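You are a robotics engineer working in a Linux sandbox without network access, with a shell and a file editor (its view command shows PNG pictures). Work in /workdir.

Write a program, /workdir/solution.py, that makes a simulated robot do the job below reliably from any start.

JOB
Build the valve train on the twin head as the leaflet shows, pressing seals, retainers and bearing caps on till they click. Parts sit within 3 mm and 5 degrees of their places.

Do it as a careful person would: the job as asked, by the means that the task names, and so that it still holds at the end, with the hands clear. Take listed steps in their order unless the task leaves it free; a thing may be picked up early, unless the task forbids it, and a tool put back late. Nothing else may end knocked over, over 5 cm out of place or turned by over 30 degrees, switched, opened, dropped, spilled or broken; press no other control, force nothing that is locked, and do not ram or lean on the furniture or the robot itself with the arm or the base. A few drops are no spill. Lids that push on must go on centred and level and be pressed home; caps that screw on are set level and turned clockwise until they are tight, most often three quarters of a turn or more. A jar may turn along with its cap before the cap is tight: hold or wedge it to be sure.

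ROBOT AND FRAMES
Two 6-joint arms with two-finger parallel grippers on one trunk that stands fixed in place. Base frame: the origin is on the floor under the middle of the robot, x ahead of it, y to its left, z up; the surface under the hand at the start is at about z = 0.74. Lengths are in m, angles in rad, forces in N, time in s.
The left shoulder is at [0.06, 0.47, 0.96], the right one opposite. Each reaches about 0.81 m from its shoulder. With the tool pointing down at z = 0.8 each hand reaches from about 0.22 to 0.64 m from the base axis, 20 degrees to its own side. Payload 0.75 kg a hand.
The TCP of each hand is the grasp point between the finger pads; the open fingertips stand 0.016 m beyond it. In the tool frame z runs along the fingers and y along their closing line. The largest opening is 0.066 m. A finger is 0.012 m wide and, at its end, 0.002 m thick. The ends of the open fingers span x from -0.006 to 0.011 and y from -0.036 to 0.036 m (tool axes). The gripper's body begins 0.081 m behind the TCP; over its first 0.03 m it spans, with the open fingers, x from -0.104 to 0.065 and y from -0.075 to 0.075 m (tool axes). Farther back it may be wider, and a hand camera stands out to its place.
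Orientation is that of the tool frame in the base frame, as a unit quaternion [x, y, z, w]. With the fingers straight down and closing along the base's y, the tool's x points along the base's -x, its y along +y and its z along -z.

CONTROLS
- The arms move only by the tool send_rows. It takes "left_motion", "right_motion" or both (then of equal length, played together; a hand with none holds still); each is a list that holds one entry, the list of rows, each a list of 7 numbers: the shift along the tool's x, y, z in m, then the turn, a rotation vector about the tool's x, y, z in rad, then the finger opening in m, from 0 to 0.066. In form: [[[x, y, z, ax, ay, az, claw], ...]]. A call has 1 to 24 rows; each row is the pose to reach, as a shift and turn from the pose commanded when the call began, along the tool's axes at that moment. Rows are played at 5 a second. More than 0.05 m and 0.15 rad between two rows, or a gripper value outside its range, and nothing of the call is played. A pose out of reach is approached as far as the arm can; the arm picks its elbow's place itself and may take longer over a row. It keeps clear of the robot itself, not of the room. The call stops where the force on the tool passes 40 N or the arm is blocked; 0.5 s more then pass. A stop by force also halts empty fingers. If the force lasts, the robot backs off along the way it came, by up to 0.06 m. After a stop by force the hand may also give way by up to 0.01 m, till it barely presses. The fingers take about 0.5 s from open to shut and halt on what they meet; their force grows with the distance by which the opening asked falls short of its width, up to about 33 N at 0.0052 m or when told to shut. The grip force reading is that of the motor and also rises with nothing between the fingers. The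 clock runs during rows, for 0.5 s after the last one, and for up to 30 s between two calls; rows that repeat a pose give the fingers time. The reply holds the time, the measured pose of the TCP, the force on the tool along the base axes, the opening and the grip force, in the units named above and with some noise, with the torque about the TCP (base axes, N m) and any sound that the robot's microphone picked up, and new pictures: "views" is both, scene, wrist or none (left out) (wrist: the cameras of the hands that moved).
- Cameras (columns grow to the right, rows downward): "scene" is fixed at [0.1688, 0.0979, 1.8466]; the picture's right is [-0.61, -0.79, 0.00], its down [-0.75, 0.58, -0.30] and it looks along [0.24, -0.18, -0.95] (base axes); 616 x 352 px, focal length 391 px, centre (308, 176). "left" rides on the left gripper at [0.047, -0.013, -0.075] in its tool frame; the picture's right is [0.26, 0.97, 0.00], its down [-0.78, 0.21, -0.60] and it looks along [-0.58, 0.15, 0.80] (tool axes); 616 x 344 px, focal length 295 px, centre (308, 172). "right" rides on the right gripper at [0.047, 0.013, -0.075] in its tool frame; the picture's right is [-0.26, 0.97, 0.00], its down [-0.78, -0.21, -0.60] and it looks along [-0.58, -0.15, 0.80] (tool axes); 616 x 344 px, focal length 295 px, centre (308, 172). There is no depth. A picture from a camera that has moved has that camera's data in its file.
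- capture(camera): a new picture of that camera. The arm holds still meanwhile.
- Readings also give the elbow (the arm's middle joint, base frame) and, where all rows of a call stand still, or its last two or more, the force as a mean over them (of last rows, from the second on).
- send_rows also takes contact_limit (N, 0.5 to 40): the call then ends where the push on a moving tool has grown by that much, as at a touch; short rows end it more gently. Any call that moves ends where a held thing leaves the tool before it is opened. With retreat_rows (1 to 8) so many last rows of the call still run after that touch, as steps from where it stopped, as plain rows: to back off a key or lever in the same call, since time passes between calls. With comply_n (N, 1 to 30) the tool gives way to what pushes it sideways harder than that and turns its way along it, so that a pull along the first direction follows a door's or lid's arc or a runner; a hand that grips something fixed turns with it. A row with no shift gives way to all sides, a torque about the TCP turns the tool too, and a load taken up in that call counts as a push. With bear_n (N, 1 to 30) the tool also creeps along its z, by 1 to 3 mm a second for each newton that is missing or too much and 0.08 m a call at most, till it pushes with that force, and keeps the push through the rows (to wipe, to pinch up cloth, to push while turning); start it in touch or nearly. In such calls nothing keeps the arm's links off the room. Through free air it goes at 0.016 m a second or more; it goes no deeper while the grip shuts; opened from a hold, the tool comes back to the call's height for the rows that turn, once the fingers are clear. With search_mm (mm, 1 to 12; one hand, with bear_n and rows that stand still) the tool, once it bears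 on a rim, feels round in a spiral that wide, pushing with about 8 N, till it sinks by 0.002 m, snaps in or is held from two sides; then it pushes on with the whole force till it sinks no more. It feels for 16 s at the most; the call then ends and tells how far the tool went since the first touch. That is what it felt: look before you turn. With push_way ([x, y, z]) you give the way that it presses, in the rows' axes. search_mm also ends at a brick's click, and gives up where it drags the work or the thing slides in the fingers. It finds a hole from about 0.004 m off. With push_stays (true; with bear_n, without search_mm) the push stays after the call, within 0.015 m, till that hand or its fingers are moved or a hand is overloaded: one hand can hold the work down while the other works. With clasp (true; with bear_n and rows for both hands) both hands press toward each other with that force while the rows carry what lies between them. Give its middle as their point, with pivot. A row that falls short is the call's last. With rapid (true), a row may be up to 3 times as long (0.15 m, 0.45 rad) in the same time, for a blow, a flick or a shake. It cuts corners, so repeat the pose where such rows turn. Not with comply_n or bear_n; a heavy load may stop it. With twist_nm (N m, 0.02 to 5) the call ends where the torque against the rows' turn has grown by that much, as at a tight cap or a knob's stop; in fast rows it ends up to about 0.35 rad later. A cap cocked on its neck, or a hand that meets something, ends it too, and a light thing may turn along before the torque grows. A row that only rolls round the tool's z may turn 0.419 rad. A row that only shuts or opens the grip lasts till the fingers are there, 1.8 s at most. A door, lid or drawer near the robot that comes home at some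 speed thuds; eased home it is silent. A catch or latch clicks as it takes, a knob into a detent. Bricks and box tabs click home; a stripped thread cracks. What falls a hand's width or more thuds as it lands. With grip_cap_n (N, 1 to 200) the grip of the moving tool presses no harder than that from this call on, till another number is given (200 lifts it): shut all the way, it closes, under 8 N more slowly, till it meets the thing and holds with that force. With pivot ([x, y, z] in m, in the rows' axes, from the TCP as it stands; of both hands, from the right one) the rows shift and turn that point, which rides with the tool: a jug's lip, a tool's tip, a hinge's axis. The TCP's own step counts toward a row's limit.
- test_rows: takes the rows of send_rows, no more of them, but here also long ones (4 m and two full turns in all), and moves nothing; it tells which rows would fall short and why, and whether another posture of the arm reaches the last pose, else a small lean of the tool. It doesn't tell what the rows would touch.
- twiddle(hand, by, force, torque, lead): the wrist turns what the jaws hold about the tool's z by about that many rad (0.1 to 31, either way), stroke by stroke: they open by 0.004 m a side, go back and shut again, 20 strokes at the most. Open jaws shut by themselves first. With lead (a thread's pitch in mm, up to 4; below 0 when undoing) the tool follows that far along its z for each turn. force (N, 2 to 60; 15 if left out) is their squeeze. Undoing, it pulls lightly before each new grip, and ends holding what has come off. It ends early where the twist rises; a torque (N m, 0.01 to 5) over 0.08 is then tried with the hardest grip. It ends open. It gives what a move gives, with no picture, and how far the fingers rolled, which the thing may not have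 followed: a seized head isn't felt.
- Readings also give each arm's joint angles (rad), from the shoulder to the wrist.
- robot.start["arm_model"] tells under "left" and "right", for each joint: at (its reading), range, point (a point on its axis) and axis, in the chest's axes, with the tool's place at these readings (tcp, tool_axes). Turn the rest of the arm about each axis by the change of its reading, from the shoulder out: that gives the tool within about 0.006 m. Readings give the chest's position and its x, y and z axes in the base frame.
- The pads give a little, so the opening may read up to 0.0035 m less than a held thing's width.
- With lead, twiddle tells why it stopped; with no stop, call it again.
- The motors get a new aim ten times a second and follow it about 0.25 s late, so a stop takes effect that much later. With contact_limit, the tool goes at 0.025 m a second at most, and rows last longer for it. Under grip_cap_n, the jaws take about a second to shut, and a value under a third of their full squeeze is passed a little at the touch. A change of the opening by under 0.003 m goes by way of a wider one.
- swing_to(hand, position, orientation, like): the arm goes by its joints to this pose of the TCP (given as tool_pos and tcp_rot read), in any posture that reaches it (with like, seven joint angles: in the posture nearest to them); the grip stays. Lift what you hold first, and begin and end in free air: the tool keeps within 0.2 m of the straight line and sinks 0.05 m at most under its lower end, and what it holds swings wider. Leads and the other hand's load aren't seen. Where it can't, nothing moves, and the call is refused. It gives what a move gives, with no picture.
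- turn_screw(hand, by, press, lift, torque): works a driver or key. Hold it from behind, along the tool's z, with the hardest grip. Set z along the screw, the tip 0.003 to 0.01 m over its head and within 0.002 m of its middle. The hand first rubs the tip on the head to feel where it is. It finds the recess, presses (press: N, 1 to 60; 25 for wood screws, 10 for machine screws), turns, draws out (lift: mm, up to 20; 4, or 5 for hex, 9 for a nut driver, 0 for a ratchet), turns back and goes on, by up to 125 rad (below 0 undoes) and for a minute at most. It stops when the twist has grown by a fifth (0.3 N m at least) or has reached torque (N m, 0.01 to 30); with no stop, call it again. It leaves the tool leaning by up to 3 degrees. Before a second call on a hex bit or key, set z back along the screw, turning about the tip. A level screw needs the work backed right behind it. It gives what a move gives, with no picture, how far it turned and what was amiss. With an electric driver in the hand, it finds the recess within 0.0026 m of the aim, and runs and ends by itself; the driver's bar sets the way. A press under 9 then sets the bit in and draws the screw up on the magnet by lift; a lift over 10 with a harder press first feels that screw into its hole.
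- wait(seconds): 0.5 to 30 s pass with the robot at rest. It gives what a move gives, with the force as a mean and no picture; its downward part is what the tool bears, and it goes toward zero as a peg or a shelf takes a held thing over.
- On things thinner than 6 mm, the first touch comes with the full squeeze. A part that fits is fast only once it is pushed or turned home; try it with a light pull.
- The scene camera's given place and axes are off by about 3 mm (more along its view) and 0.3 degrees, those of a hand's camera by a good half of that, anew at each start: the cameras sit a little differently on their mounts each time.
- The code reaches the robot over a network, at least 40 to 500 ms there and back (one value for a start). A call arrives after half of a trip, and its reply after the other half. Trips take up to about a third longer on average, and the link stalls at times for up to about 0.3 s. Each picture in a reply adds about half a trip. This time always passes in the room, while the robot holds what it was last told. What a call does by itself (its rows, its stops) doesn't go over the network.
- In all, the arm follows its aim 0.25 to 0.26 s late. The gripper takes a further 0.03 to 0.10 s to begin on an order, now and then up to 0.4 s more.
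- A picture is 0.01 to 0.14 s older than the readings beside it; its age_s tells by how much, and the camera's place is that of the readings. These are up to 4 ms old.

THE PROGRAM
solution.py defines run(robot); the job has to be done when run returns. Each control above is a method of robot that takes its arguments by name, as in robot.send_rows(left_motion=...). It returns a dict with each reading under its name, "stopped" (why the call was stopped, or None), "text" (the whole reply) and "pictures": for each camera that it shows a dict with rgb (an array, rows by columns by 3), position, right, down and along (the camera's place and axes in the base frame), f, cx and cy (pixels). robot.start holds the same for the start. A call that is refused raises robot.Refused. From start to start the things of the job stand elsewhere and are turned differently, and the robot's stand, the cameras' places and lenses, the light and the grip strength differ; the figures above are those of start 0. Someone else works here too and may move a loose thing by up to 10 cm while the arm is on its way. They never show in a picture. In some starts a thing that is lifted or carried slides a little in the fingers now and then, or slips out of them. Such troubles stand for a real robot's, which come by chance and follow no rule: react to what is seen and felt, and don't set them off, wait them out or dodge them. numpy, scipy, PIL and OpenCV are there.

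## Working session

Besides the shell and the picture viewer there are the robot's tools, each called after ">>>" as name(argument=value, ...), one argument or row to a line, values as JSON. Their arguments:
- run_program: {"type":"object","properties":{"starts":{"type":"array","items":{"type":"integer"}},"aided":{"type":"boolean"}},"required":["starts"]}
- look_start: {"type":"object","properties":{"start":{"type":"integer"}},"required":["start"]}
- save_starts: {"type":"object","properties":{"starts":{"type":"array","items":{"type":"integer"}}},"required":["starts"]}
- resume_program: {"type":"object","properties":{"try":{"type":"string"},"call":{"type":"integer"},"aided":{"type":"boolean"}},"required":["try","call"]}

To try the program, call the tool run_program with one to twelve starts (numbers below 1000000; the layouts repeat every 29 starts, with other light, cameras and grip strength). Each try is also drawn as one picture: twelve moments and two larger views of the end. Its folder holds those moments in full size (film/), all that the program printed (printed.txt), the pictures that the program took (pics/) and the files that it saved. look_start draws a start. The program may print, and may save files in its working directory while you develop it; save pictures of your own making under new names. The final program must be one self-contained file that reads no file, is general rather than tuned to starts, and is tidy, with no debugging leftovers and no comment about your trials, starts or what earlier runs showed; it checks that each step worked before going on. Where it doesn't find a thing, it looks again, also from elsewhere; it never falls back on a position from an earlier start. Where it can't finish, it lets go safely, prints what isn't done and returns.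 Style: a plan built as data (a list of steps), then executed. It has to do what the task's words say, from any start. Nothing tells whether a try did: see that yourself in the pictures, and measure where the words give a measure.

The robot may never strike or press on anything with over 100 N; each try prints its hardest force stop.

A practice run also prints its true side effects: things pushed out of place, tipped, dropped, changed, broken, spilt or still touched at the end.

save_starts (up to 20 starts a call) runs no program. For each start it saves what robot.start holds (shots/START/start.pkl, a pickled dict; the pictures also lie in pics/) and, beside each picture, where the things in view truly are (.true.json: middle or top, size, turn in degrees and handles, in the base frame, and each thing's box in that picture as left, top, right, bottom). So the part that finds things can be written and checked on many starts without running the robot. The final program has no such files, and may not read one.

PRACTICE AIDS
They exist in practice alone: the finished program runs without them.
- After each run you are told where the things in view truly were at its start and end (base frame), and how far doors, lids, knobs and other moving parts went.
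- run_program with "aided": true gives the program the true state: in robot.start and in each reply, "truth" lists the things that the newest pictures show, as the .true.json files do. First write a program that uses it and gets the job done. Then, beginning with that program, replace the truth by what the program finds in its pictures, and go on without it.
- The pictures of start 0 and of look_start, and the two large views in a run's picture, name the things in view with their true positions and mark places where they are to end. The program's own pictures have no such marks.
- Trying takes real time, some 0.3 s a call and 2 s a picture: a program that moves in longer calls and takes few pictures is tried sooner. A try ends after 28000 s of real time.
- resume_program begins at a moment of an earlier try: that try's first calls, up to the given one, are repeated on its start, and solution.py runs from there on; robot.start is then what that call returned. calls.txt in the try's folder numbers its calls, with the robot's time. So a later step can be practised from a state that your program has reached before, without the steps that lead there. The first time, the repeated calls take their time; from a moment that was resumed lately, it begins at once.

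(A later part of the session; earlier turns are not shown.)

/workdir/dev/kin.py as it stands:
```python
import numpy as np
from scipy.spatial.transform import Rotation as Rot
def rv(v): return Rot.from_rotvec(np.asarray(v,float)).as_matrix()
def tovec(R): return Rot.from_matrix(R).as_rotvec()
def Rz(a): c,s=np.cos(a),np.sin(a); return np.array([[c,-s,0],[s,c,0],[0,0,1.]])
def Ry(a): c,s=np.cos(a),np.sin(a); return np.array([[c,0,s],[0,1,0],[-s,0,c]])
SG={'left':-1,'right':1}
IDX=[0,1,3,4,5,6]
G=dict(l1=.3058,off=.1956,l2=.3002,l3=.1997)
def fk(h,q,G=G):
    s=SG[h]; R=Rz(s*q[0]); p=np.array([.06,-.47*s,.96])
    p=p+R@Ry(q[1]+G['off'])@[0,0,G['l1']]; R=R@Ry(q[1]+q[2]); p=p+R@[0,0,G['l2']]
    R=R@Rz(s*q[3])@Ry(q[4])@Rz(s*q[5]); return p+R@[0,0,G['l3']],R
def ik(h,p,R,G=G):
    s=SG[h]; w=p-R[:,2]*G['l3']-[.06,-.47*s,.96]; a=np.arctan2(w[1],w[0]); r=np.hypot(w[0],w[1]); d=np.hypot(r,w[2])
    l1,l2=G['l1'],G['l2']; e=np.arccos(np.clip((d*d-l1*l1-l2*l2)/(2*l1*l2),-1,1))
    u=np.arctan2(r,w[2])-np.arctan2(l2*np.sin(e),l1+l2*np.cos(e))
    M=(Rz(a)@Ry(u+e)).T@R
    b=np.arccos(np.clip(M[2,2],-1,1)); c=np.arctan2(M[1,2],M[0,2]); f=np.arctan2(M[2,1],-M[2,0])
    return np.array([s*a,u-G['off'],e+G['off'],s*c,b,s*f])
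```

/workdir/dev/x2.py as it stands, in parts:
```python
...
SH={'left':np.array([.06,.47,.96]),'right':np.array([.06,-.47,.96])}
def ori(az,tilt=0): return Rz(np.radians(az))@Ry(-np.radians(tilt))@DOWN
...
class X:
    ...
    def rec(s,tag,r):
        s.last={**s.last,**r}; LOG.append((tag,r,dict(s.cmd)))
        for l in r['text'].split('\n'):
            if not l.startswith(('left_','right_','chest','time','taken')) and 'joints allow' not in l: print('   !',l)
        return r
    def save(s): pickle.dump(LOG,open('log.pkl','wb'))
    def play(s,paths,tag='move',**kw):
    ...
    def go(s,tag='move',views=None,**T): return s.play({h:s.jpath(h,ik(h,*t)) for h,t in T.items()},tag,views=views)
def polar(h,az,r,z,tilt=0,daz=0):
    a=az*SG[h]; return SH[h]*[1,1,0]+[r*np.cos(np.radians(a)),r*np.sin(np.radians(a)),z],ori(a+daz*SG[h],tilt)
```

View /workdir/v/a.png

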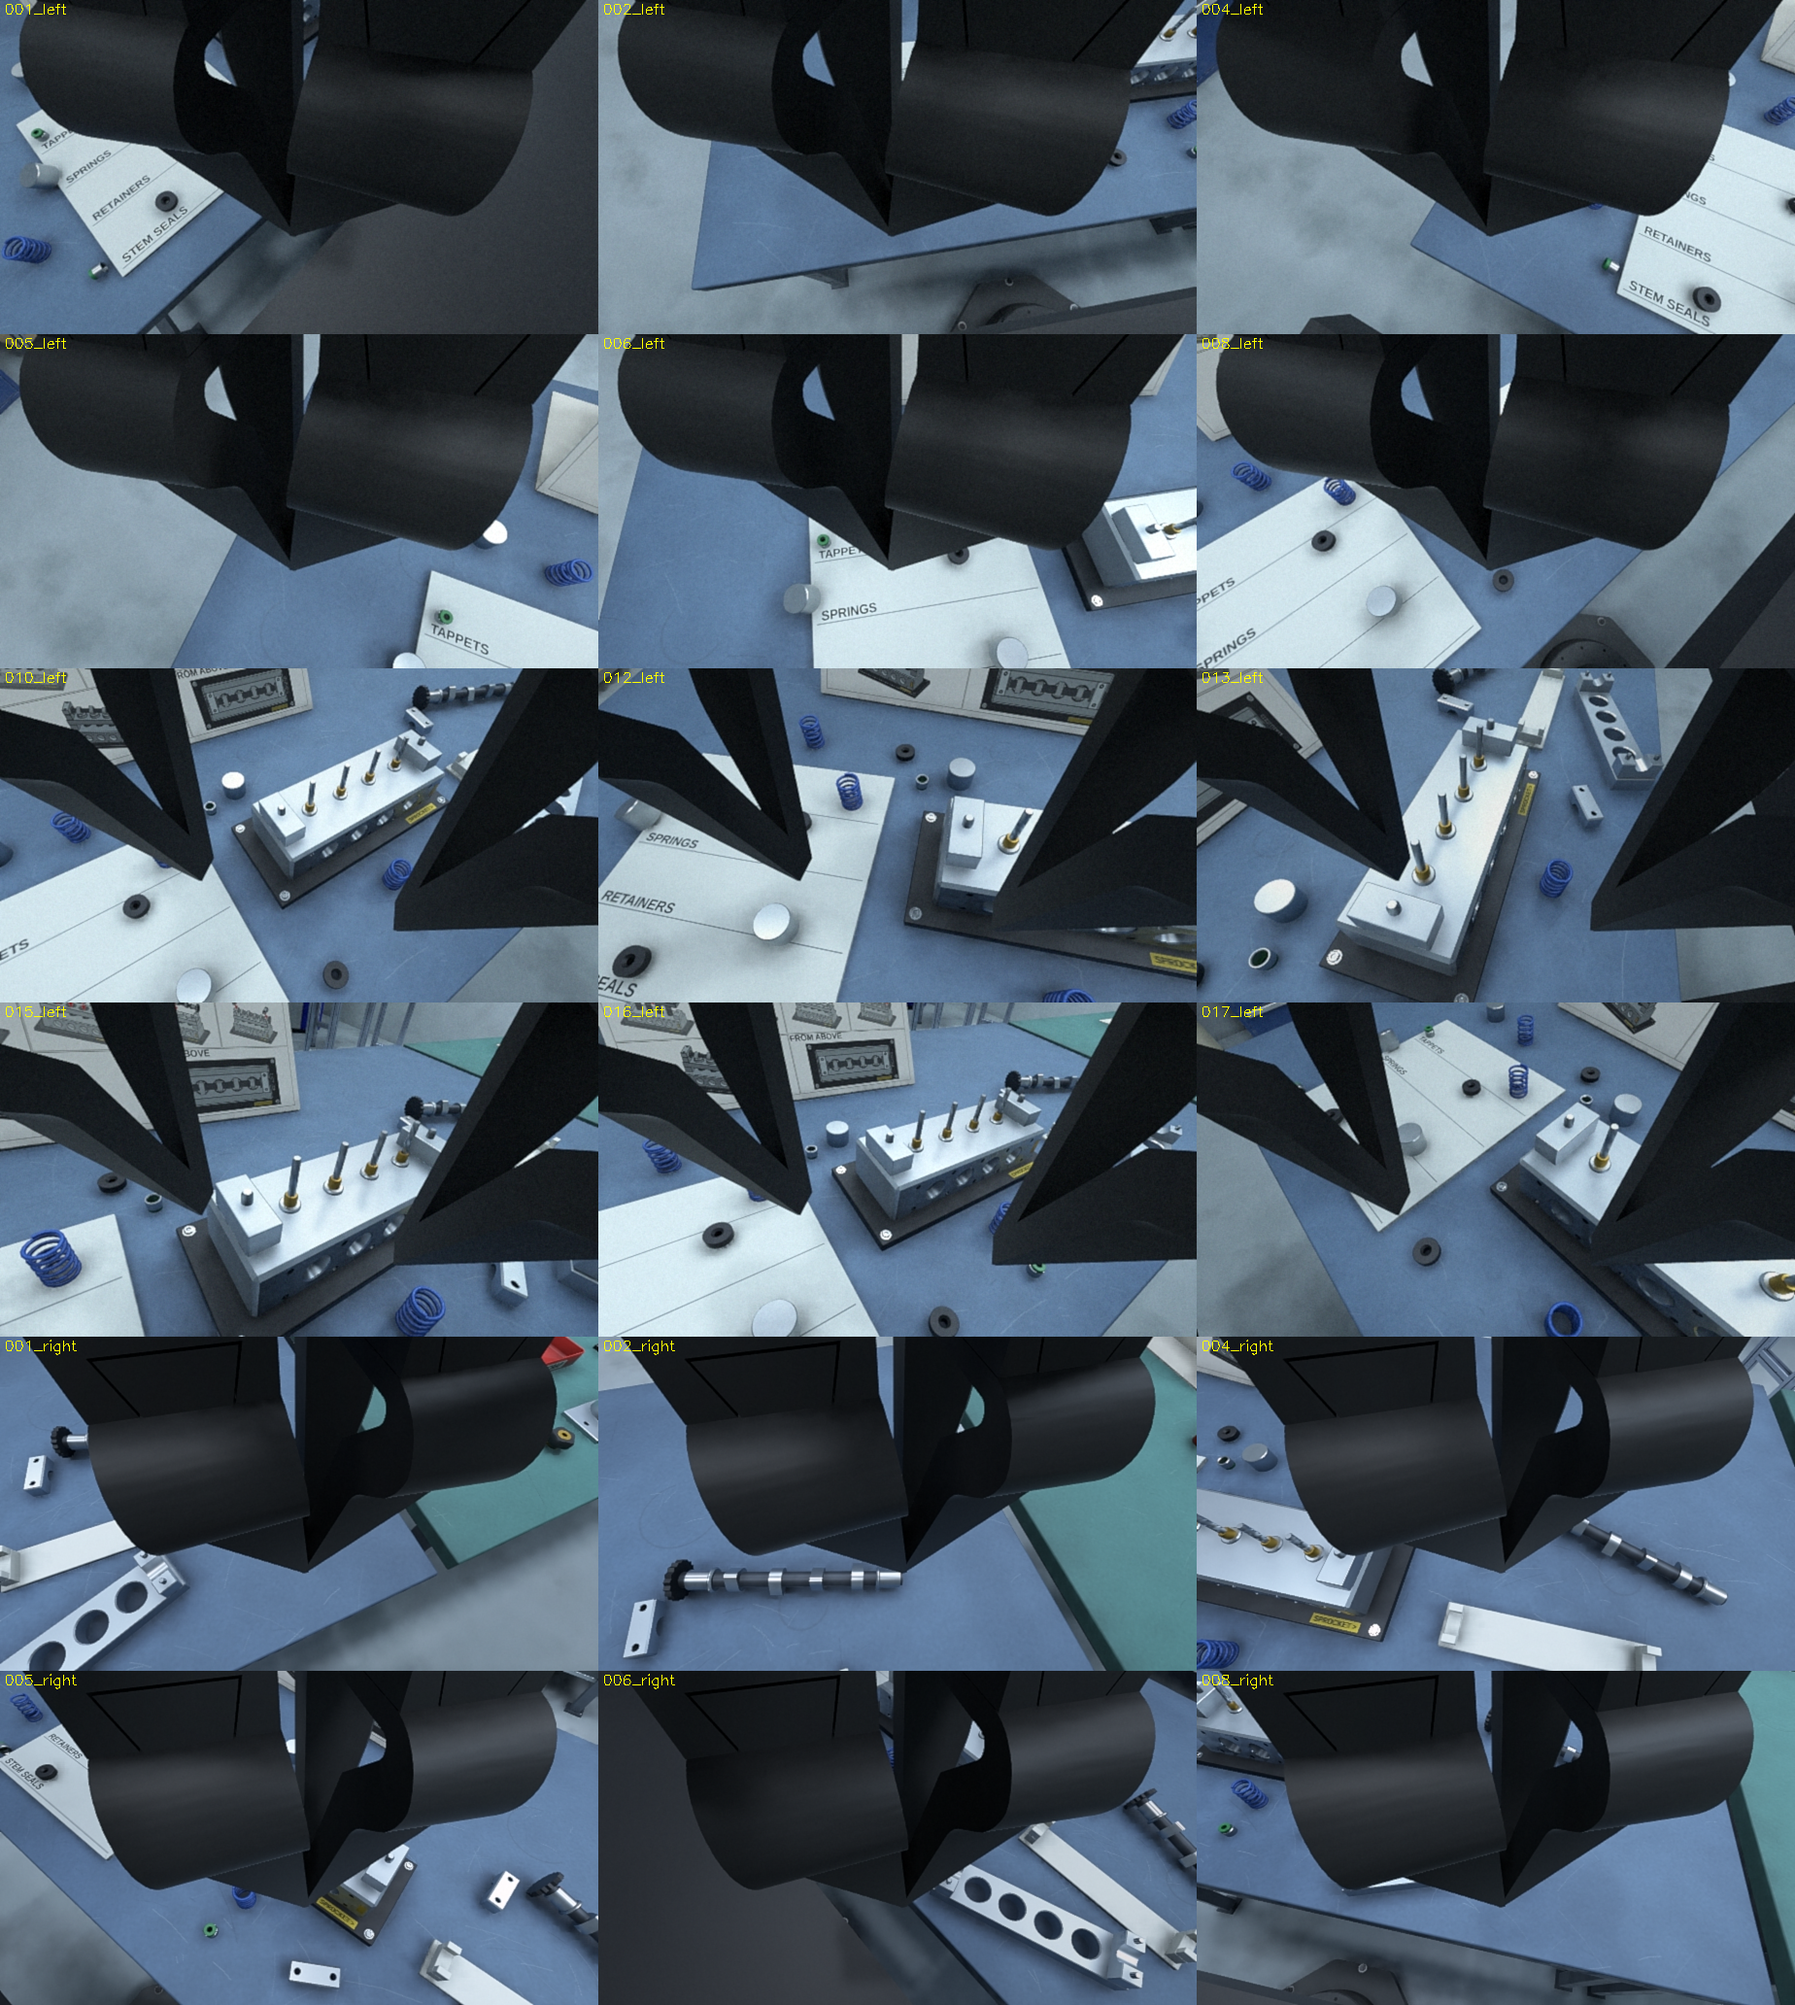

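```bash
cd /workdir; python3 - <<'EOF'
import sys; sys.path.insert(0,'dev')
from kin import *
import pickle
np.set_printoptions(precision=1,suppress=True,linewidth=170)
L=pickle.load(open(f'runs/006_start9/log.pkl','rb')); h='right'; q0=None
for i,(tag,r,c) in enumerate(L):
    if tag[0]!='j' or (tag in('j0','j4') and i%3): continue
    q=np.array(r[h+'_joint angles'])[IDX]; qc=ik(h,*c[h])
    if q0 is None: q0=qc.copy(); p0=c[h][0]; A=Rz(np.radians(45))
    j=int(tag[1]); p=np.array(r[h+'_tool_pos'])
    print(tag,'cmd %3.0f'%((qc-q0)[j]*1e3),((q-q0)*1e3).round().astype(int),'cmd',(c[h][0]-p0)@A*1e3,'p',(p-p0)@A*1e3,'fk-p',(fk(h,q)[0]-p)@A*1e3,'F',np.array(r[h+'_wrist_force'])@A)
EOF
```

```text
j0 cmd   0 [ -2  38 -27   2  33  -7] cmd [0. 0. 0.] p [ -1.5  -0.6 -15.6] fk-p [ 0.1 -0.5 -0.3] F [12.5 -0.1  0.2]
j0 cmd   6 [  2  36 -24   2  28  -7] cmd [-0.   3.7  0. ] p [ -1.3   1.  -15.8] fk-p [0.2 0.3 0.4] F [15.1  0.2 -0.6]
j0 cmd   8 [  7  36 -24   0  28  -5] cmd [-0.  5.  0.] p [ -1.2   4.2 -15.2] fk-p [ 0.1 -0.1 -0.2] F [ 8.5 -0.3 -0.7]
j0 cmd   2 [  7  34 -19   0  25  -7] cmd [-0.   1.2  0. ] p [ -1.6   4.1 -15.8] fk-p [-0.  -0.1  0. ] F [ 7.7  0.8 -0.7]
j0 cmd  -4 [ -2  33 -20   3  30  -7] cmd [-0.  -2.5  0. ] p [ -2.3  -1.  -15. ] fk-p [ 0.1  0.1 -0.2] F [ 1.5  0.5 -1.7]
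j0 cmd -10 [ -7  31 -20   5  28 -10] cmd [-0.  -6.2  0. ] p [ -1.7  -3.5 -13.7] fk-p [-0.1 -0.2 -0.1] F [ 7.6 -0.1  0. ]
j0 cmd  -4 [ -7  31 -15   5  25  -9] cmd [-0.  -2.5  0. ] p [ -2.5  -3.4 -15.4] fk-p [ 0.1 -0.3 -0. ] F [13.9  0.1 -0.2]
j1 cmd   8 [ -5  29 -13   5  25  -5] cmd [-0.3 -1.2 -5. ] p [ -2.6  -2.  -15.2] fk-p [-0.1 -0.5  0.3] F [ 4.7 -0.3  0.3]
j1 cmd  16 [ -3  29 -15   2  30  -3] cmd [-0.6 -1.2 -9.9] p [ -2.8  -1.8 -14.7] fk-p [-0.3  0.   0.1] F [-8.9  0.7 -1. ]
j1 cmd  24 [ -3  36 -26   2  35  -3] cmd [ -0.9  -1.2 -14.9] p [ -1.8  -1.5 -15. ] fk-p [-0.1 -0.3 -0.2] F [-11.2  -0.4  -1.6]
j1 cmd  32 [ -3  38 -27   2  25  -3] cmd [ -1.3  -1.2 -19.8] p [ -0.1  -1.6 -15.3] fk-p [ 0.2 -0.2  0. ] F [1.8 0.1 3.2]
j1 cmd  40 [ -3  50 -26   2  32  -3] cmd [ -1.7  -1.2 -24.8] p [ -1.8  -1.7 -23.5] fk-p [-0.3 -0.  -0.1] F [-9.1  0.4  0.6]
j1 cmd  48 [ -3  53 -27   3  27  -3] cmd [ -2.2  -1.2 -29.7] p [ -1.2  -1.5 -25.4] fk-p [ 0.2 -0.1  0.7] F [-3.4 -0.   2.3]
j1 cmd  40 [ -3  55 -22   3  28  -3] cmd [ -1.7  -1.2 -24.8] p [ -2.5  -1.5 -27.6] fk-p [-0.  -0.1 -0.3] F [6.4 0.1 2.5]
j1 cmd  32 [ -3  53 -26   3  32  -3] cmd [ -1.3  -1.2 -19.8] p [ -2.3  -1.3 -26.4] fk-p [ 0.1 -0.3  1. ] F [ 6.9 -0.8  1.2]
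j1 cmd  24 [ -3  53 -26   3  28  -3] cmd [ -0.9  -1.2 -14.9] p [ -1.6  -1.3 -26.3] fk-p [ 0.2 -0.3  1.2] F [ 8.8 -0.3 -0.2]
j1 cmd  16 [ -3  53 -22   2  23  -3] cmd [-0.6 -1.2 -9.9] p [ -1.8  -1.6 -27. ] fk-p [ 0.3 -0.2  0.7] F [15.3 -0.2 -0.9]
j1 cmd   8 [ -3  48 -20   2  25  -3] cmd [-0.3 -1.2 -5. ] p [ -2.1  -1.5 -24.4] fk-p [ 0.1 -0.2  0.3] F [14.   0.1 -0.5]
j1 cmd   0 [ -2  41 -19   2  25  -3] cmd [ 0.  -1.2  0. ] p [ -1.6  -1.5 -19.8] fk-p [-0.3  0.3 -0.3] F [12.9  0.4 -1.7]
j1 cmd  -8 [ -2  34 -17   2  27  -3] cmd [ 0.2 -1.2  5. ] p [ -2.3  -1.4 -16.5] fk-p [-0.1  0.2 -0.2] F [ 9.   0.2 -1.6]
j1 cmd -16 [ -2  24 -17   2  28  -3] cmd [ 0.4 -1.2  9.9] p [ -2.   -1.5 -10.1] fk-p [-0.2  0.4 -0.5] F [ 7.6  0.6 -2.2]
j1 cmd -24 [ -2  15 -17   2  30  -3] cmd [ 0.5 -1.2 14.9] p [-2.1 -1.4 -5.7] fk-p [-0.   0.2  0.5] F [ 2.2 -0.5 -3.5]
j1 cmd -32 [ -2  12 -20   2  32  -3] cmd [ 0.6 -1.2 19.9] p [-1.9 -1.2 -1.9] fk-p [ 0.1  0.  -0.4] F [ 3.9  0.1 -2.1]
j1 cmd -24 [ -2  10 -17   0  21  -2] cmd [ 0.5 -1.2 14.9] p [-0.5 -1.6 -1.2] fk-p [ 0.1  0.1 -0.1] F [ 6.4 -0.4 -1.8]
j1 cmd -16 [ -2  10 -17   0  25  -2] cmd [ 0.4 -1.2  9.9] p [-1.2 -1.6 -1. ] fk-p [ 0.1  0.1 -0.7] F [ 1.   0.6 -1.2]
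j1 cmd  -8 [ -2   8 -17   2  27  -2] cmd [ 0.2 -1.2  5. ] p [-1.4 -1.3 -0.8] fk-p [-0.   0.2  0.2] F [-5.9  0.1 -1.6]
j1 cmd   0 [ -2  10 -17   0  25  -2] cmd [ 0.  -1.2  0. ] p [-1.  -1.5 -0.7] fk-p [-0.1  0.  -1. ] F [-5.1 -0.1  0.2]
j2 cmd   8 [ -2  10 -13   0  21  -2] cmd [-1.8 -1.2 -3. ] p [-1.1 -1.7 -2.2] fk-p [-0.2  0.2 -0.7] F [ 2.8 -1.   3.1]
j2 cmd  16 [-2 10 -8  2 28 -2] cmd [-3.6 -1.2 -6.1] p [-3.8 -1.2 -5.3] fk-p [ 0.1  0.  -0. ] F [2.8 0.  1.2]
j2 cmd  24 [-2 10  8  2 21  0] cmd [-5.4 -1.2 -9.1] p [ -5.9  -1.3 -10.9] fk-p [-0.1  0.2  0.1] F [ 4.4 -0.3  1.7]
j2 cmd  32 [-2 10 15  3 23 -2] cmd [ -7.3  -1.2 -12.1] p [ -7.9  -0.7 -13.4] fk-p [-0.1 -0.2 -0.1] F [5.4 0.  2. ]
j2 cmd  40 [-2 10 28 -2 21 -2] cmd [ -9.2  -1.2 -15.1] p [-11.1  -1.7 -19. ] fk-p [ 0.4 -0.1  0.8] F [-1.8  0.2 -0.2]
j2 cmd  48 [-2 12 32 -2 21 -2] cmd [-11.1  -1.2 -18.1] p [-12.   -1.7 -20.2] fk-p [ 0.2 -0.1 -0.7] F [ 0.9  0.1 -0.1]
j2 cmd  40 [-2 10 32  2 23 -3] cmd [ -9.2  -1.2 -15.1] p [-12.1  -1.  -20.4] fk-p [ 0.1 -0.1  0.6] F [-4.2  0.4 -0.5]
j2 cmd  32 [-2 10 21  2 27 -3] cmd [ -7.3  -1.2 -12.1] p [-10.   -1.2 -16.1] fk-p [-0.1  0.1  0. ] F [-3.5  0.5  0.5]
j2 cmd  24 [-2 10 16  2 25 -3] cmd [-5.4 -1.2 -9.1] p [ -8.8  -1.3 -14.6] fk-p [0.3 0.2 0.5] F [-7.3 -0.5 -0.3]
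j2 cmd  16 [-2 10 -1  2 28 -3] cmd [-3.6 -1.2 -6.1] p [-5.  -1.2 -7.8] fk-p [-0.2  0.  -0.1] F [-10.3   0.4  -1.4]
j2 cmd   8 [ -2  12 -10  -2  32  -2] cmd [-1.8 -1.2 -3. ] p [-4.  -1.5 -5.4] fk-p [-0.  -0.3 -0.7] F [-11.3   0.6  -0.4]
j2 cmd   0 [ -2  12 -19   2  32  -2] cmd [ 0.  -1.2  0. ] p [-1.8 -0.9 -2. ] fk-p [-0.2 -0.3 -0.7] F [-11.1   0.1  -1.1]
j2 cmd  -8 [ -2  12 -27   2  33  -2] cmd [ 1.8 -1.2  3.1] p [-0.4 -1.2  0.5] fk-p [-0.1  0.  -0.3] F [-5.  -0.6  0.3]
j2 cmd -16 [ -2  13 -41   0  35  -2] cmd [ 3.5 -1.2  6.1] p [ 2.2 -1.2  5. ] fk-p [ 0.  -0.3 -0.2] F [-3.1 -0.  -0.2]
j2 cmd -24 [ -2  13 -41   2  27  -2] cmd [ 5.2 -1.2  9.2] p [ 4.  -1.2  5.8] fk-p [-0.4  0.  -0.4] F [ 2.8 -0.6  1.6]
j2 cmd -32 [ -2  12 -55   2  37  -2] cmd [ 6.9 -1.2 12.3] p [ 4.9 -0.9 10.4] fk-p [-0.  -0.3  0.2] F [-6.6  0.1 -1. ]
j2 cmd -24 [ -2  13 -54   0  30  -2] cmd [ 5.2 -1.2  9.2] p [ 5.4 -1.3  9.7] fk-p [ 0.4 -0.2  0.5] F [ 3.5 -0.9  1.6]
j2 cmd -16 [ -2  13 -43   2  28  -2] cmd [ 3.5 -1.2  6.1] p [ 4.1 -1.   6.2] fk-p [-0.2 -0.2 -0.1] F [-1.9 -0.1  0.4]
j2 cmd  -8 [ -2  13 -33   0  25  -2] cmd [ 1.8 -1.2  3.1] p [ 2.1 -1.4  2. ] fk-p [ 0.2 -0.1  0.6] F [1.8 0.2 0.9]
j2 cmd   0 [ -2  13 -27   0  25  -2] cmd [ 0.  -1.2  0. ] p [ 0.9 -1.   0.1] fk-p [ 0.1 -0.5  0.2] F [ 2.8 -0.3  2.7]
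j4 cmd   4 [ -2  13 -24   2  25  -2] cmd [-0.7 -1.2 -0.3] p [ 0.1 -1.  -1.5] fk-p [ 0.2 -0.2  0.6] F [4.8 0.  2.2]
j4 cmd  16 [ -2  13 -24   2  51  -2] cmd [-2.9 -1.2 -1.3] p [-4.3 -0.8 -3.2] fk-p [-0.2 -0.3  0.3] F [-9.2 -0.  -1.3]
j4 cmd  20 [ -2  13 -27   2  56  -3] cmd [-3.6 -1.2 -1.7] p [-4.6 -0.9 -2.7] fk-p [-0.1 -0.3  0.5] F [-12.2  -0.4  -1.6]
j4 cmd   8 [ -2  15 -24   0  37  -2] cmd [-1.4 -1.2 -0.7] p [-1.6 -1.  -2.8] fk-p [-0.3 -0.5 -0.3] F [ 5.7 -0.8  1.6]
j4 cmd  -4 [ -2  15 -22   2  28  -2] cmd [ 0.7 -1.2  0.3] p [-0.6 -0.7 -3.1] fk-p [-0.1 -0.5 -0. ] F [-12.5  -0.1  -1.7]
j4 cmd -16 [  0  15 -22  -2  14   0] cmd [ 2.9 -1.2  1.4] p [ 1.6 -0.3 -2. ] fk-p [ 0.2 -0.3  0. ] F [-3.7 -0.1  0.4]
j4 cmd  -4 [  0  15 -24  -2  18   0] cmd [ 0.7 -1.2  0.3] p [ 1.1 -0.4 -2.3] fk-p [ 0.4 -0.2  0.8] F [ 0.4 -0.1  1.4]
```

```bash
cd /workdir; cat > dev/zoom.py <<'EOF'
import sys,cv2,numpy as np
# zoom.py out  file x0 y0 x1 y1 scale ... (coords in the picture turned by 180 deg)
a=sys.argv[2:]; ims=[]
for i in range(0,len(a),6):
    im=cv2.rotate(cv2.imread(a[i]),cv2.ROTATE_180); x0,y0,x1,y1,s=map(int,a[i+1:i+6])
    im=(255*(im[y0:y1,x0:x1]/255.)**.75).astype(np.uint8)
    ims.append(cv2.resize(im,None,fx=s,fy=s,interpolation=cv2.INTER_CUBIC))
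H=max(i.shape[0] for i in ims)
cv2.imwrite(sys.argv[1],np.hstack([cv2.copyMakeBorder(i,0,H-i.shape[0],0,0,0) for i in ims]))
EOF
P=runs/006_start11/pics; python3 dev/zoom.py v/a.png $P/013_left.png 110 40 360 344 4 $P/010_left.png 230 50 470 250 4;  python3 dev/zoom.py v/b.png $P/015_left.png 170 100 470 344 4 runs/004_start0/pics/018_left.png 240 150 400 344 4
```

```text
(no output)
```

View /workdir/v/a.png

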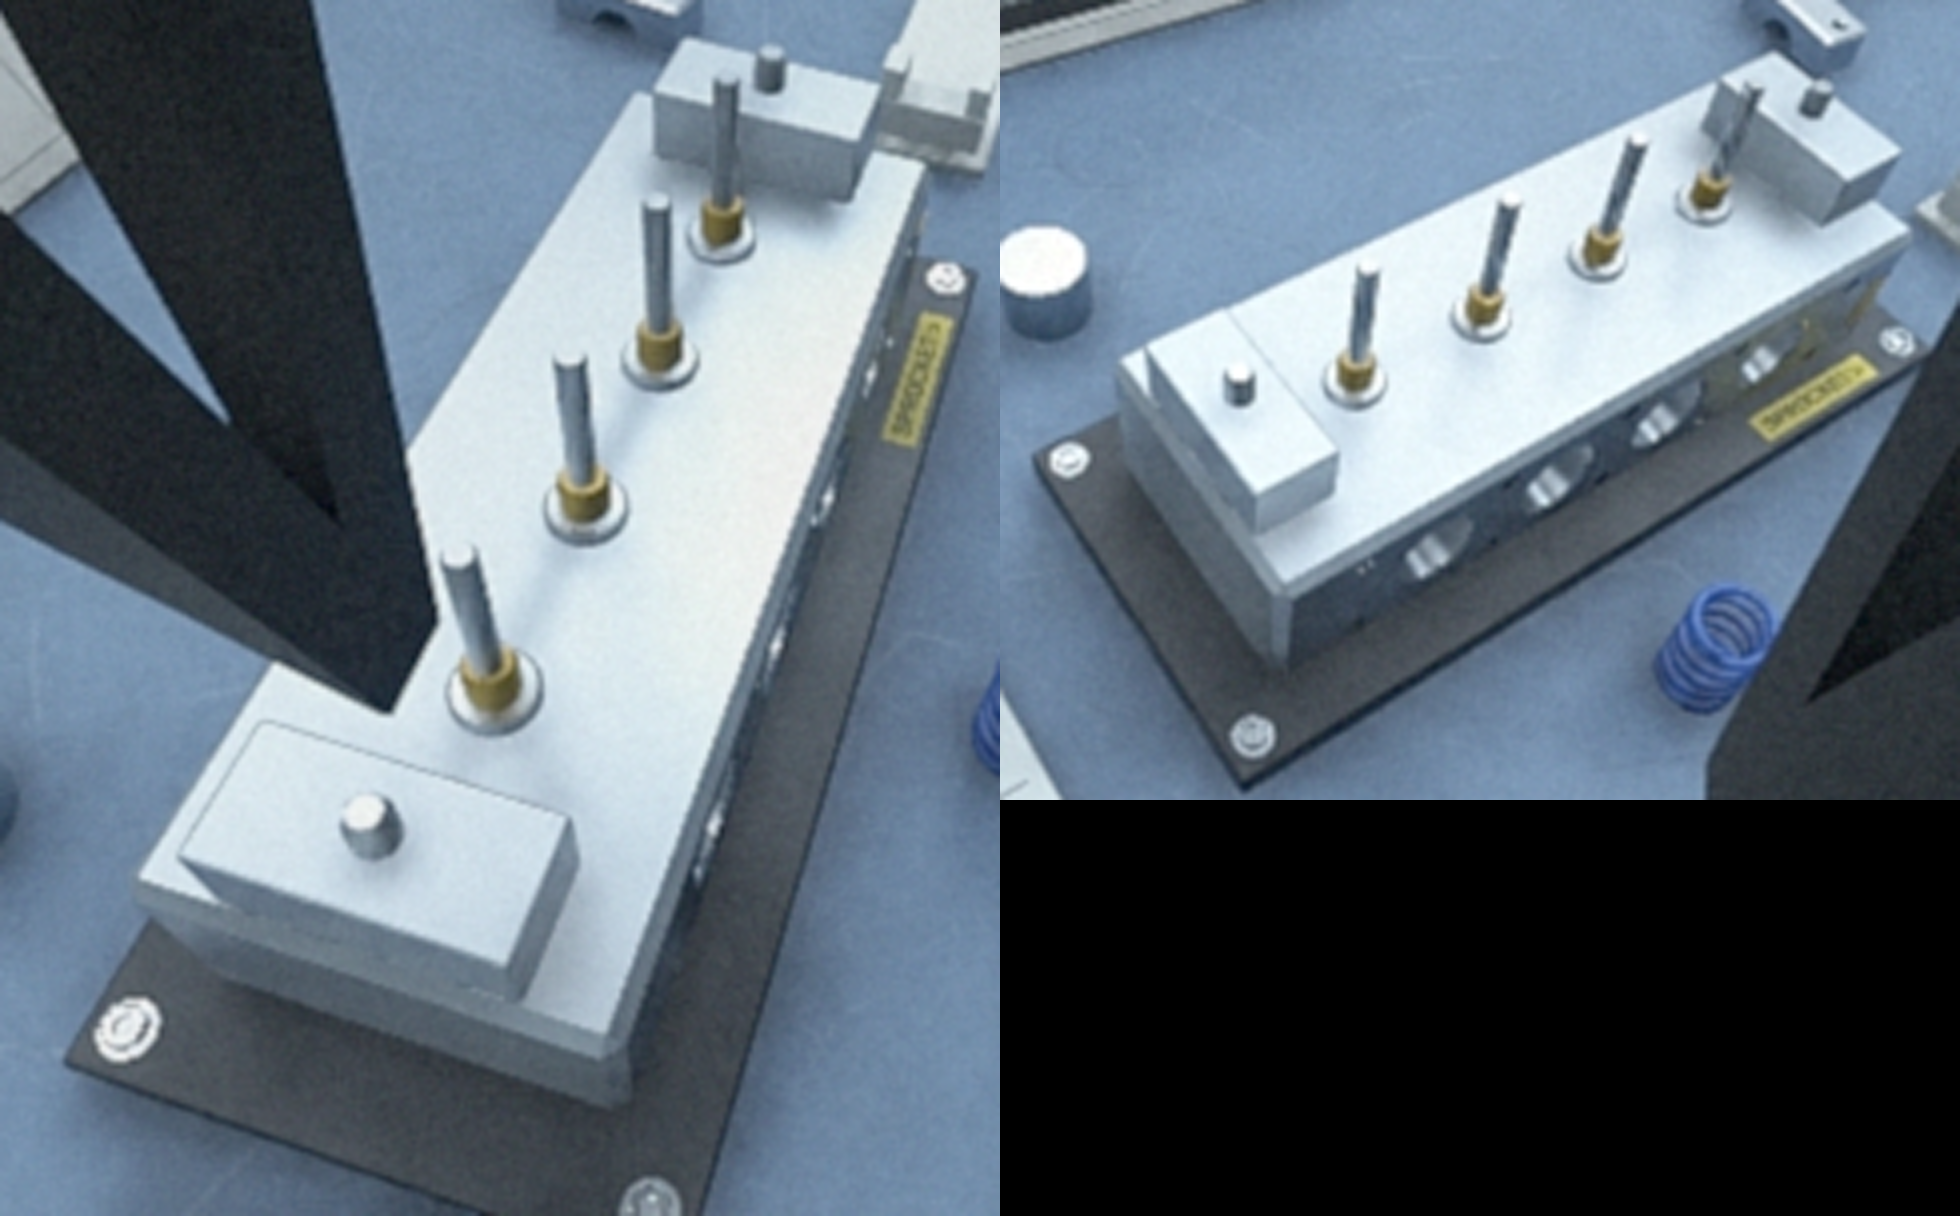

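View /workdir/v/b.png

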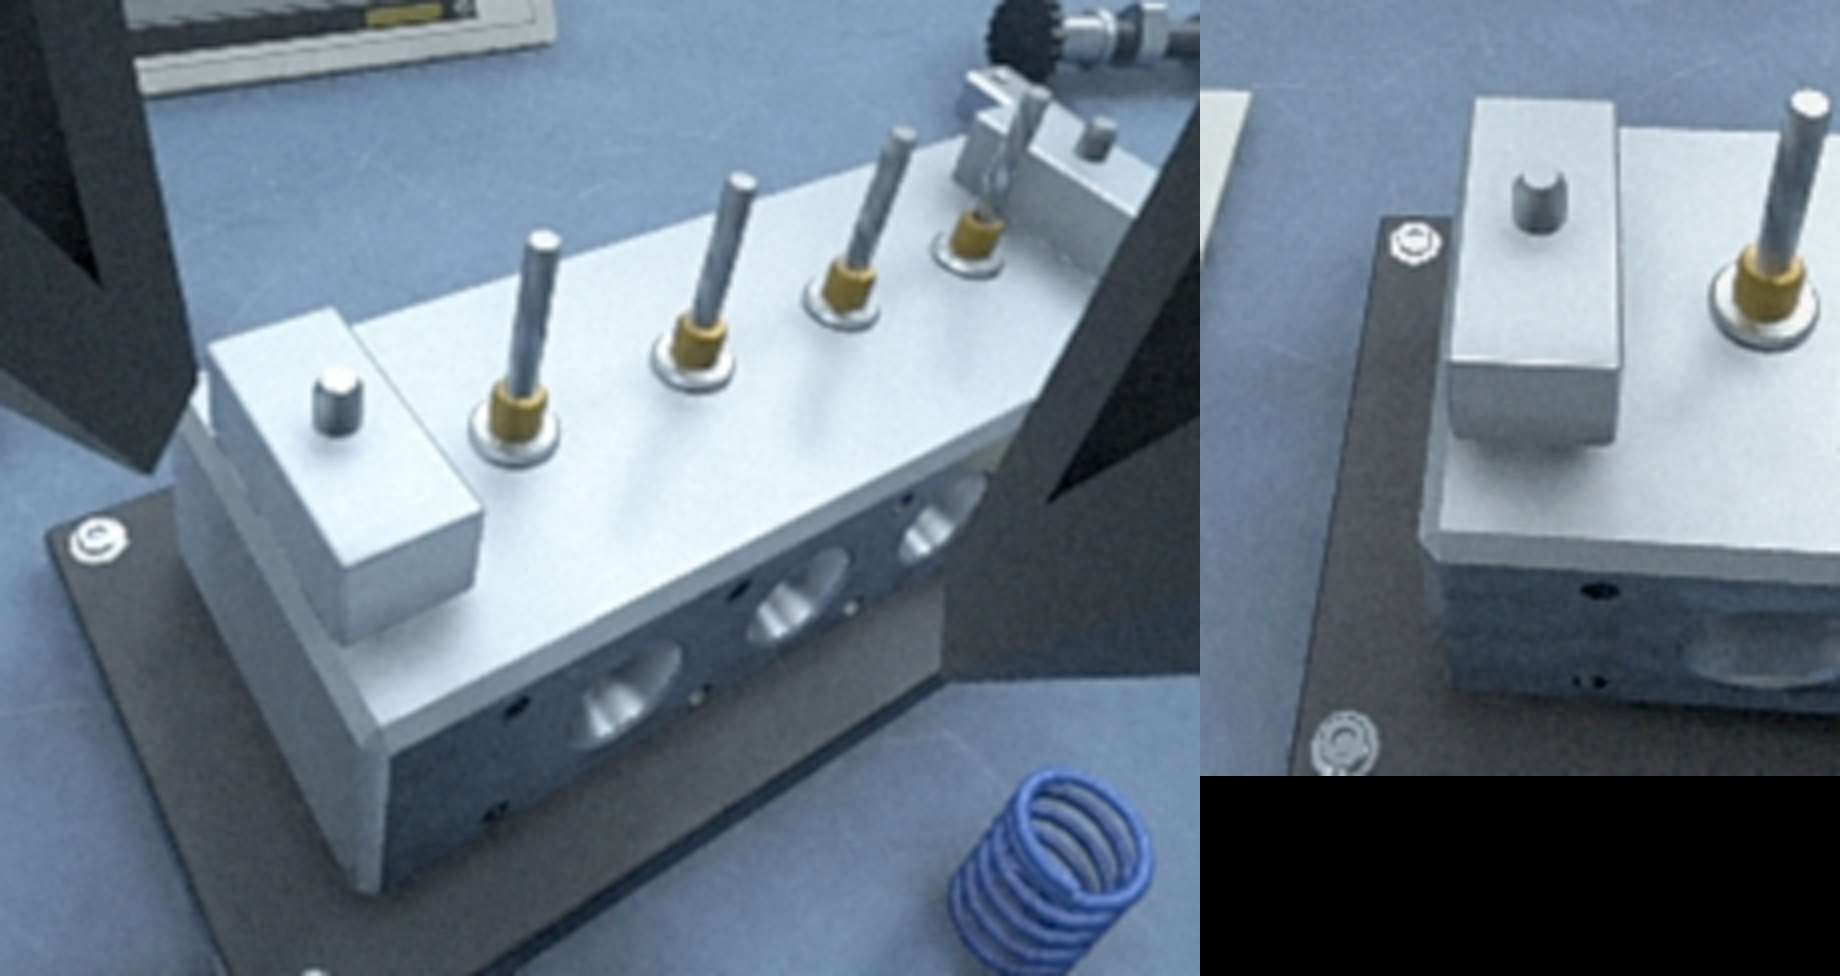

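```bash
cd /workdir; cat > dev/ba0.py <<'EOF'
import sys; sys.path.insert(0,'dev')
from kin import *
import json
from scipy.optimize import least_squares
np.set_printoptions(precision=1,suppress=True,linewidth=170)
def cam(f):
    P=json.load(open(f)); return np.array(P['position']),np.array([P['right'],P['down'],P['along']]).T,P['f']
V={'013':((110,40,0),dict(s0=(461,555),s1=(570,360),s2=(657,201),s3=(727,80),r0=(494,686),r1=(586,508),r2=(660,358),r3=(720,237),dL=(369,810),dR=(771,52),pLfo=(180,853),pLfi=(263,720),pLni=(568,815),pLno=(506,962),pRfi=(654,88),pRfo=(684,39),pRno=(880,84),pRni=(860,140),kLf=(138,878),kLn=(606,1033),kRf=(640,93),kRn=(920,163),bLf=(127,1027),bRn=(945,277),bLn=(650,1205),qLf=(66,1060),qRn=(974,268))),
'010':((230,50,1000),dict(s0=(1368,269),s1=(1510,204),s2=(1637,141),s3=(1754,88),r0=(1355,380),r1=(1481,313),r2=(1598,253),r3=(1704,197),dL=(1239,372),dR=(1820,87),pLfo=(1146,345),pLfi=(1227,311),pLni=(1337,450),pLno=(1254,493),pRfi=(1724,76),pRfo=(1771,53),pRno=(1898,149),pRni=(1843,181),kLf=(1119,359),kLn=(1285,583),kRn=(1908,229),bLf=(1069,459),bLn=(1253,734),bRn=(1897,341),qLf=(1033,454),qLn=(1246,783),T=(1043,260),S=(1737,620))),
'015':((170,100,0),dict(s0=(543,240),s1=(741,181),s2=(902,133),s3=(1037,92),r0=(515,425),r1=(694,357),r2=(842,298),r3=(969,250),dL=(339,377),dR=(1103,122),pLfo=(208,345),pLfi=(331,308),pLni=(482,510),pLno=(344,564),kLn=(384,722),bLf=(99,538),qLf=(46,532),S=(1085,838)))}
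g=dict(pitch=40,tip=100,ring=62,dx=100,dz=90,pi=88,po=111,py=26,pz=82,kx=113,ky=35,kz=60,bx=125,by=50,bz=12,qx=135,qy=60,qz=10,hx=470,hy=-50,yaw=-90)
def pt(n,g):
    if n=='T': return np.array([.592,.05,.764])
    if n=='S': return np.array([.375,-.041,.775])
    sx=-1 if 'L' in n else 1; sy=1 if 'f' in n else -1
    if n[0]=='s': p=[(int(n[1])-1.5)*g['pitch'],0,g['tip']]
    elif n[0]=='r': p=[(int(n[1])-1.5)*g['pitch'],0,g['ring']]
    elif n[0]=='d': p=[sx*g['dx'],0,g['dz']]
    elif n[0]=='p': p=[sx*g['p'+n[3]],sy*g['py'],g['pz']]
    else: p=[sx*g[n[0]+'x'],sy*g[n[0]+'y'],g[n[0]+'z']]
    return (Rz(np.radians(g['yaw']))@p+[g['hx'],g['hy'],740])/1e3
def res(x):
    G=dict(zip(g,x)); o=[]
    for i,(k,((x0,y0,off),P)) in enumerate(V.items()):
        c,R,f=cam(f'runs/006_start11/pics/{k}_left.json'); d=x[len(g)+6*i:][:6]
        for n,(u,v) in P.items():
            w=(pt(n,G)-c-d[:3]/1e3)@(rv(np.radians(d[3:]))@R); o+=list(w[:2]/w[2]*f+[308,172]-[616-x0-(u-off+.5)/4,344-y0-(v+.5)/4])
        o+=list(d[:3]/15)
    return np.array(o)
r=least_squares(res,np.r_[list(g.values()),np.zeros(18)],loss='soft_l1'); print({k:round(float(v),1) for k,v in zip(g,r.x)}); print(r.x[len(g):].reshape(3,6), r.fun.std())
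EOF
python3 dev/ba0.py
```

```text
{'pitch': 40.9, 'tip': 110.9, 'ring': 70.6, 'dx': 95.4, 'dz': 96.4, 'pi': 84.8, 'po': 106.4, 'py': 24.4, 'pz': 87.4, 'kx': 107.3, 'ky': 38.0, 'kz': 68.5, 'bx': 122.6, 'by': 49.7, 'bz': 21.0, 'qx': 130.7, 'qy': 57.7, 'qz': 19.0, 'hx': 472.1, 'hy': -45.2, 'yaw': -89.7}
[[ 3.8  7.1  2.2 -0.8  4.3  1.5]
 [ 5.7  4.6  3.2 -0.8  4.2  1.9]
 [ 5.6  4.9  3.3 -0.8  3.9  2.6]] 0.372413656535422
```

```bash
cd /workdir; cat >> dev/x2.py <<'EOF'
CAM={'left':np.array([.047,-.013,-.075]),'right':np.array([.047,.013,-.075])}
def lookat(h,target,az,tilt,dist):
    R=ori(az,tilt); d=-CAM[h]/np.linalg.norm(CAM[h])
    return np.asarray(target)-R@d*(dist-.0895)+[0,0,.006],R
EOF
cat dev/kin.py dev/x2.py > solution.py; cat >> solution.py <<'EOF'
def run(robot):
    x=X(robot)
    x.go(left=([.46,.2,.88],ori(-30,-20)),right=([.5,-.55,.88],ori(0,-20)))
    for g in [.066,.052,.040,.030,.024,.014]:
        x.claw={'left':g,'right':g}; x.play({h:[x.cmd[h]]*4 for h in SH},'gap',views='wrist')
    x.claw={'left':.066,'right':.066}
    x.go(left=polar('left',30,.3,1.0),right=([.4,-.3,1.0],ori(0,0)))
    x.go(left=([.36,.10,.98],ori(-90,52)),right=([.36,-.12,.93],ori(0,0)))
    x.rec('hand',robot.capture(camera='left'))
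    x.go(right=([.36,-.12,.93],ori(-90,0))); x.rec('hand',robot.capture(camera='left'))
    x.go(right=([.36,-.12,.93],ori(45,0))); x.rec('hand',robot.capture(camera='left'))
    x.go(left=polar('left',0,.25,1.0),right=([.36,-.3,.97],ori(0,0)))
    for t,az,tl,d in [([.339,-.334,.77],90,0,.24),([.339,-.334,.77],-80,-10,.24),([.339,-.334,.77],20,0,.3),([.445,-.361,.77],78,0,.24),([.445,-.361,.77],-12,-10,.3),([.445,-.361,.77],-100,0,.24),([.546,-.337,.75],0,0,.17),([.546,-.337,.75],70,10,.17),([.47,-.1,.82],20,5,.22),([.47,-.08,.82],80,10,.2),([.47,-.06,.82],50,25,.2),([.47,-.1,.82],-20,0,.22)]:
        x.go('look','wrist',right=lookat('right',t,az,tl,d))
    x.go(right=([.36,-.3,.97],ori(0,0)))
    x.save()
EOF
```

```text
(no output)
```

>>> run_program(
  starts=[0],
)

```text
start 0: the program ran to its end; ended at 72 s after 31 calls; force stops 0; side effects: none; picture: runs/007_start0/film.png
truly, at the start (base frame, m): blue valve spring middle [0.502, 0.292, 0.764], turned 38.0 degrees; bucket tappet middle [0.292, 0.2, 0.752], turned 151.0 degrees; blue valve spring middle [0.289, 0.273, 0.758], turned 108.0 degrees; bucket tappet middle [0.331, 0.024, 0.752], turned -180.0 degrees; blue valve spring middle [0.569, 0.278, 0.764], turned 83.0 degrees; bucket tappet middle [0.4, 0.413, 0.752], turned -102.0 degrees; blue valve spring middle [0.359, 0.2, 0.764], turned -88.0 degrees; bucket tappet middle [0.439, 0.313, 0.758], turned -170.0 degrees; cam housing middle [0.339, -0.334, 0.764], turned -91.0 degrees; camshaft middle [0.445, -0.361, 0.77], turned -102.0 degrees; stem seal middle [0.319, 0.345, 0.752], turned -105.0 degrees; spring retainer middle [0.371, 0.081, 0.745], turned -160.0 degrees; stem seal middle [0.618, 0.248, 0.746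], turned 96.0 degrees; spring retainer middle [0.584, -0.082, 0.745], turned 162.0 degrees; spring retainer middle [0.381, 0.313, 0.751], turned -76.0 degrees; spring retainer middle [0.354, -0.028, 0.745], turned 148.0 degrees
truly, at the end (base frame, m): blue valve spring middle [0.502, 0.292, 0.764], turned 38.0 degrees; bucket tappet middle [0.292, 0.2, 0.752], turned 151.0 degrees; blue valve spring middle [0.289, 0.273, 0.758], turned 108.0 degrees; bucket tappet middle [0.331, 0.024, 0.752], turned -180.0 degrees; blue valve spring middle [0.569, 0.278, 0.764], turned 83.0 degrees; bucket tappet middle [0.4, 0.413, 0.752], turned -102.0 degrees; blue valve spring middle [0.359, 0.2, 0.764], turned -88.0 degrees; bucket tappet middle [0.439, 0.313, 0.758], turned -170.0 degrees; cam housing middle [0.339, -0.334, 0.764], turned -91.0 degrees; camshaft middle [0.445, -0.361, 0.77], turned -102.0 degrees; spring retainer middle [0.371, 0.081, 0.745], turned -160.0 degrees; spring retainer middle [0.584, -0.082, 0.745], turned 162.0 degrees; spring retainer middle [0.381, 0.313, 0.751], turned -76.0 degrees; spring retainer middle [0.354, -0.028, 0.745], turned 148.0 degrees; bearing cap middle [0.628, -0.156, 0.749], turned 144.0 degrees; bearing cap middle [0.546, -0.337, 0.749], turned 162.0 degrees
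```

```bash
cd /workdir; R=$(ls -d runs/*_start0 | tail -1); echo $R; ls $R/pics | grep png | tr '\n' ' '; python3 - <<EOF
import cv2,numpy as np,pickle
L=pickle.load(open('$R/log.pkl','rb'))
def g(im,s=1.5): return cv2.resize((255*(im[::-1,::-1,::-1]/255.)**.5).astype(np.uint8),None,fx=s,fy=s,interpolation=cv2.INTER_CUBIC)
G=[g(r['pictures']['left']['rgb']) for t,r,c in L if t=='gap']; H=[g(r['pictures']['left']['rgb']) for t,r,c in L if t=='hand']
print([(r['left_finger_gap'],r['right_finger_gap']) for t,r,c in L if t=='gap'])
cv2.imwrite('v/a.png',np.vstack([np.hstack([G[0],G[2]]),np.hstack([G[5],H[0]]),np.hstack(H[1:])]))
EOF
```

```text
runs/007_start0
000_left.png 000_right.png 000_scene.png 002_left.png 002_right.png 003_left.png 003_right.png 005_left.png 005_right.png 006_left.png 006_right.png 007_left.png 007_right.png 009_left.png 009_right.png 013_left.png 015_left.png 019_left.png 023_right.png 026_right.png 027_right.png 029_right.png 030_right.png 032_right.png 033_right.png 035_right.png 036_right.png 038_right.png 039_right.png 040_right.png [(0.066, 0.066), (0.052, 0.052), (0.04, 0.04), (0.0299, 0.0299), (0.0239, 0.0239), (0.014, 0.014)]
```

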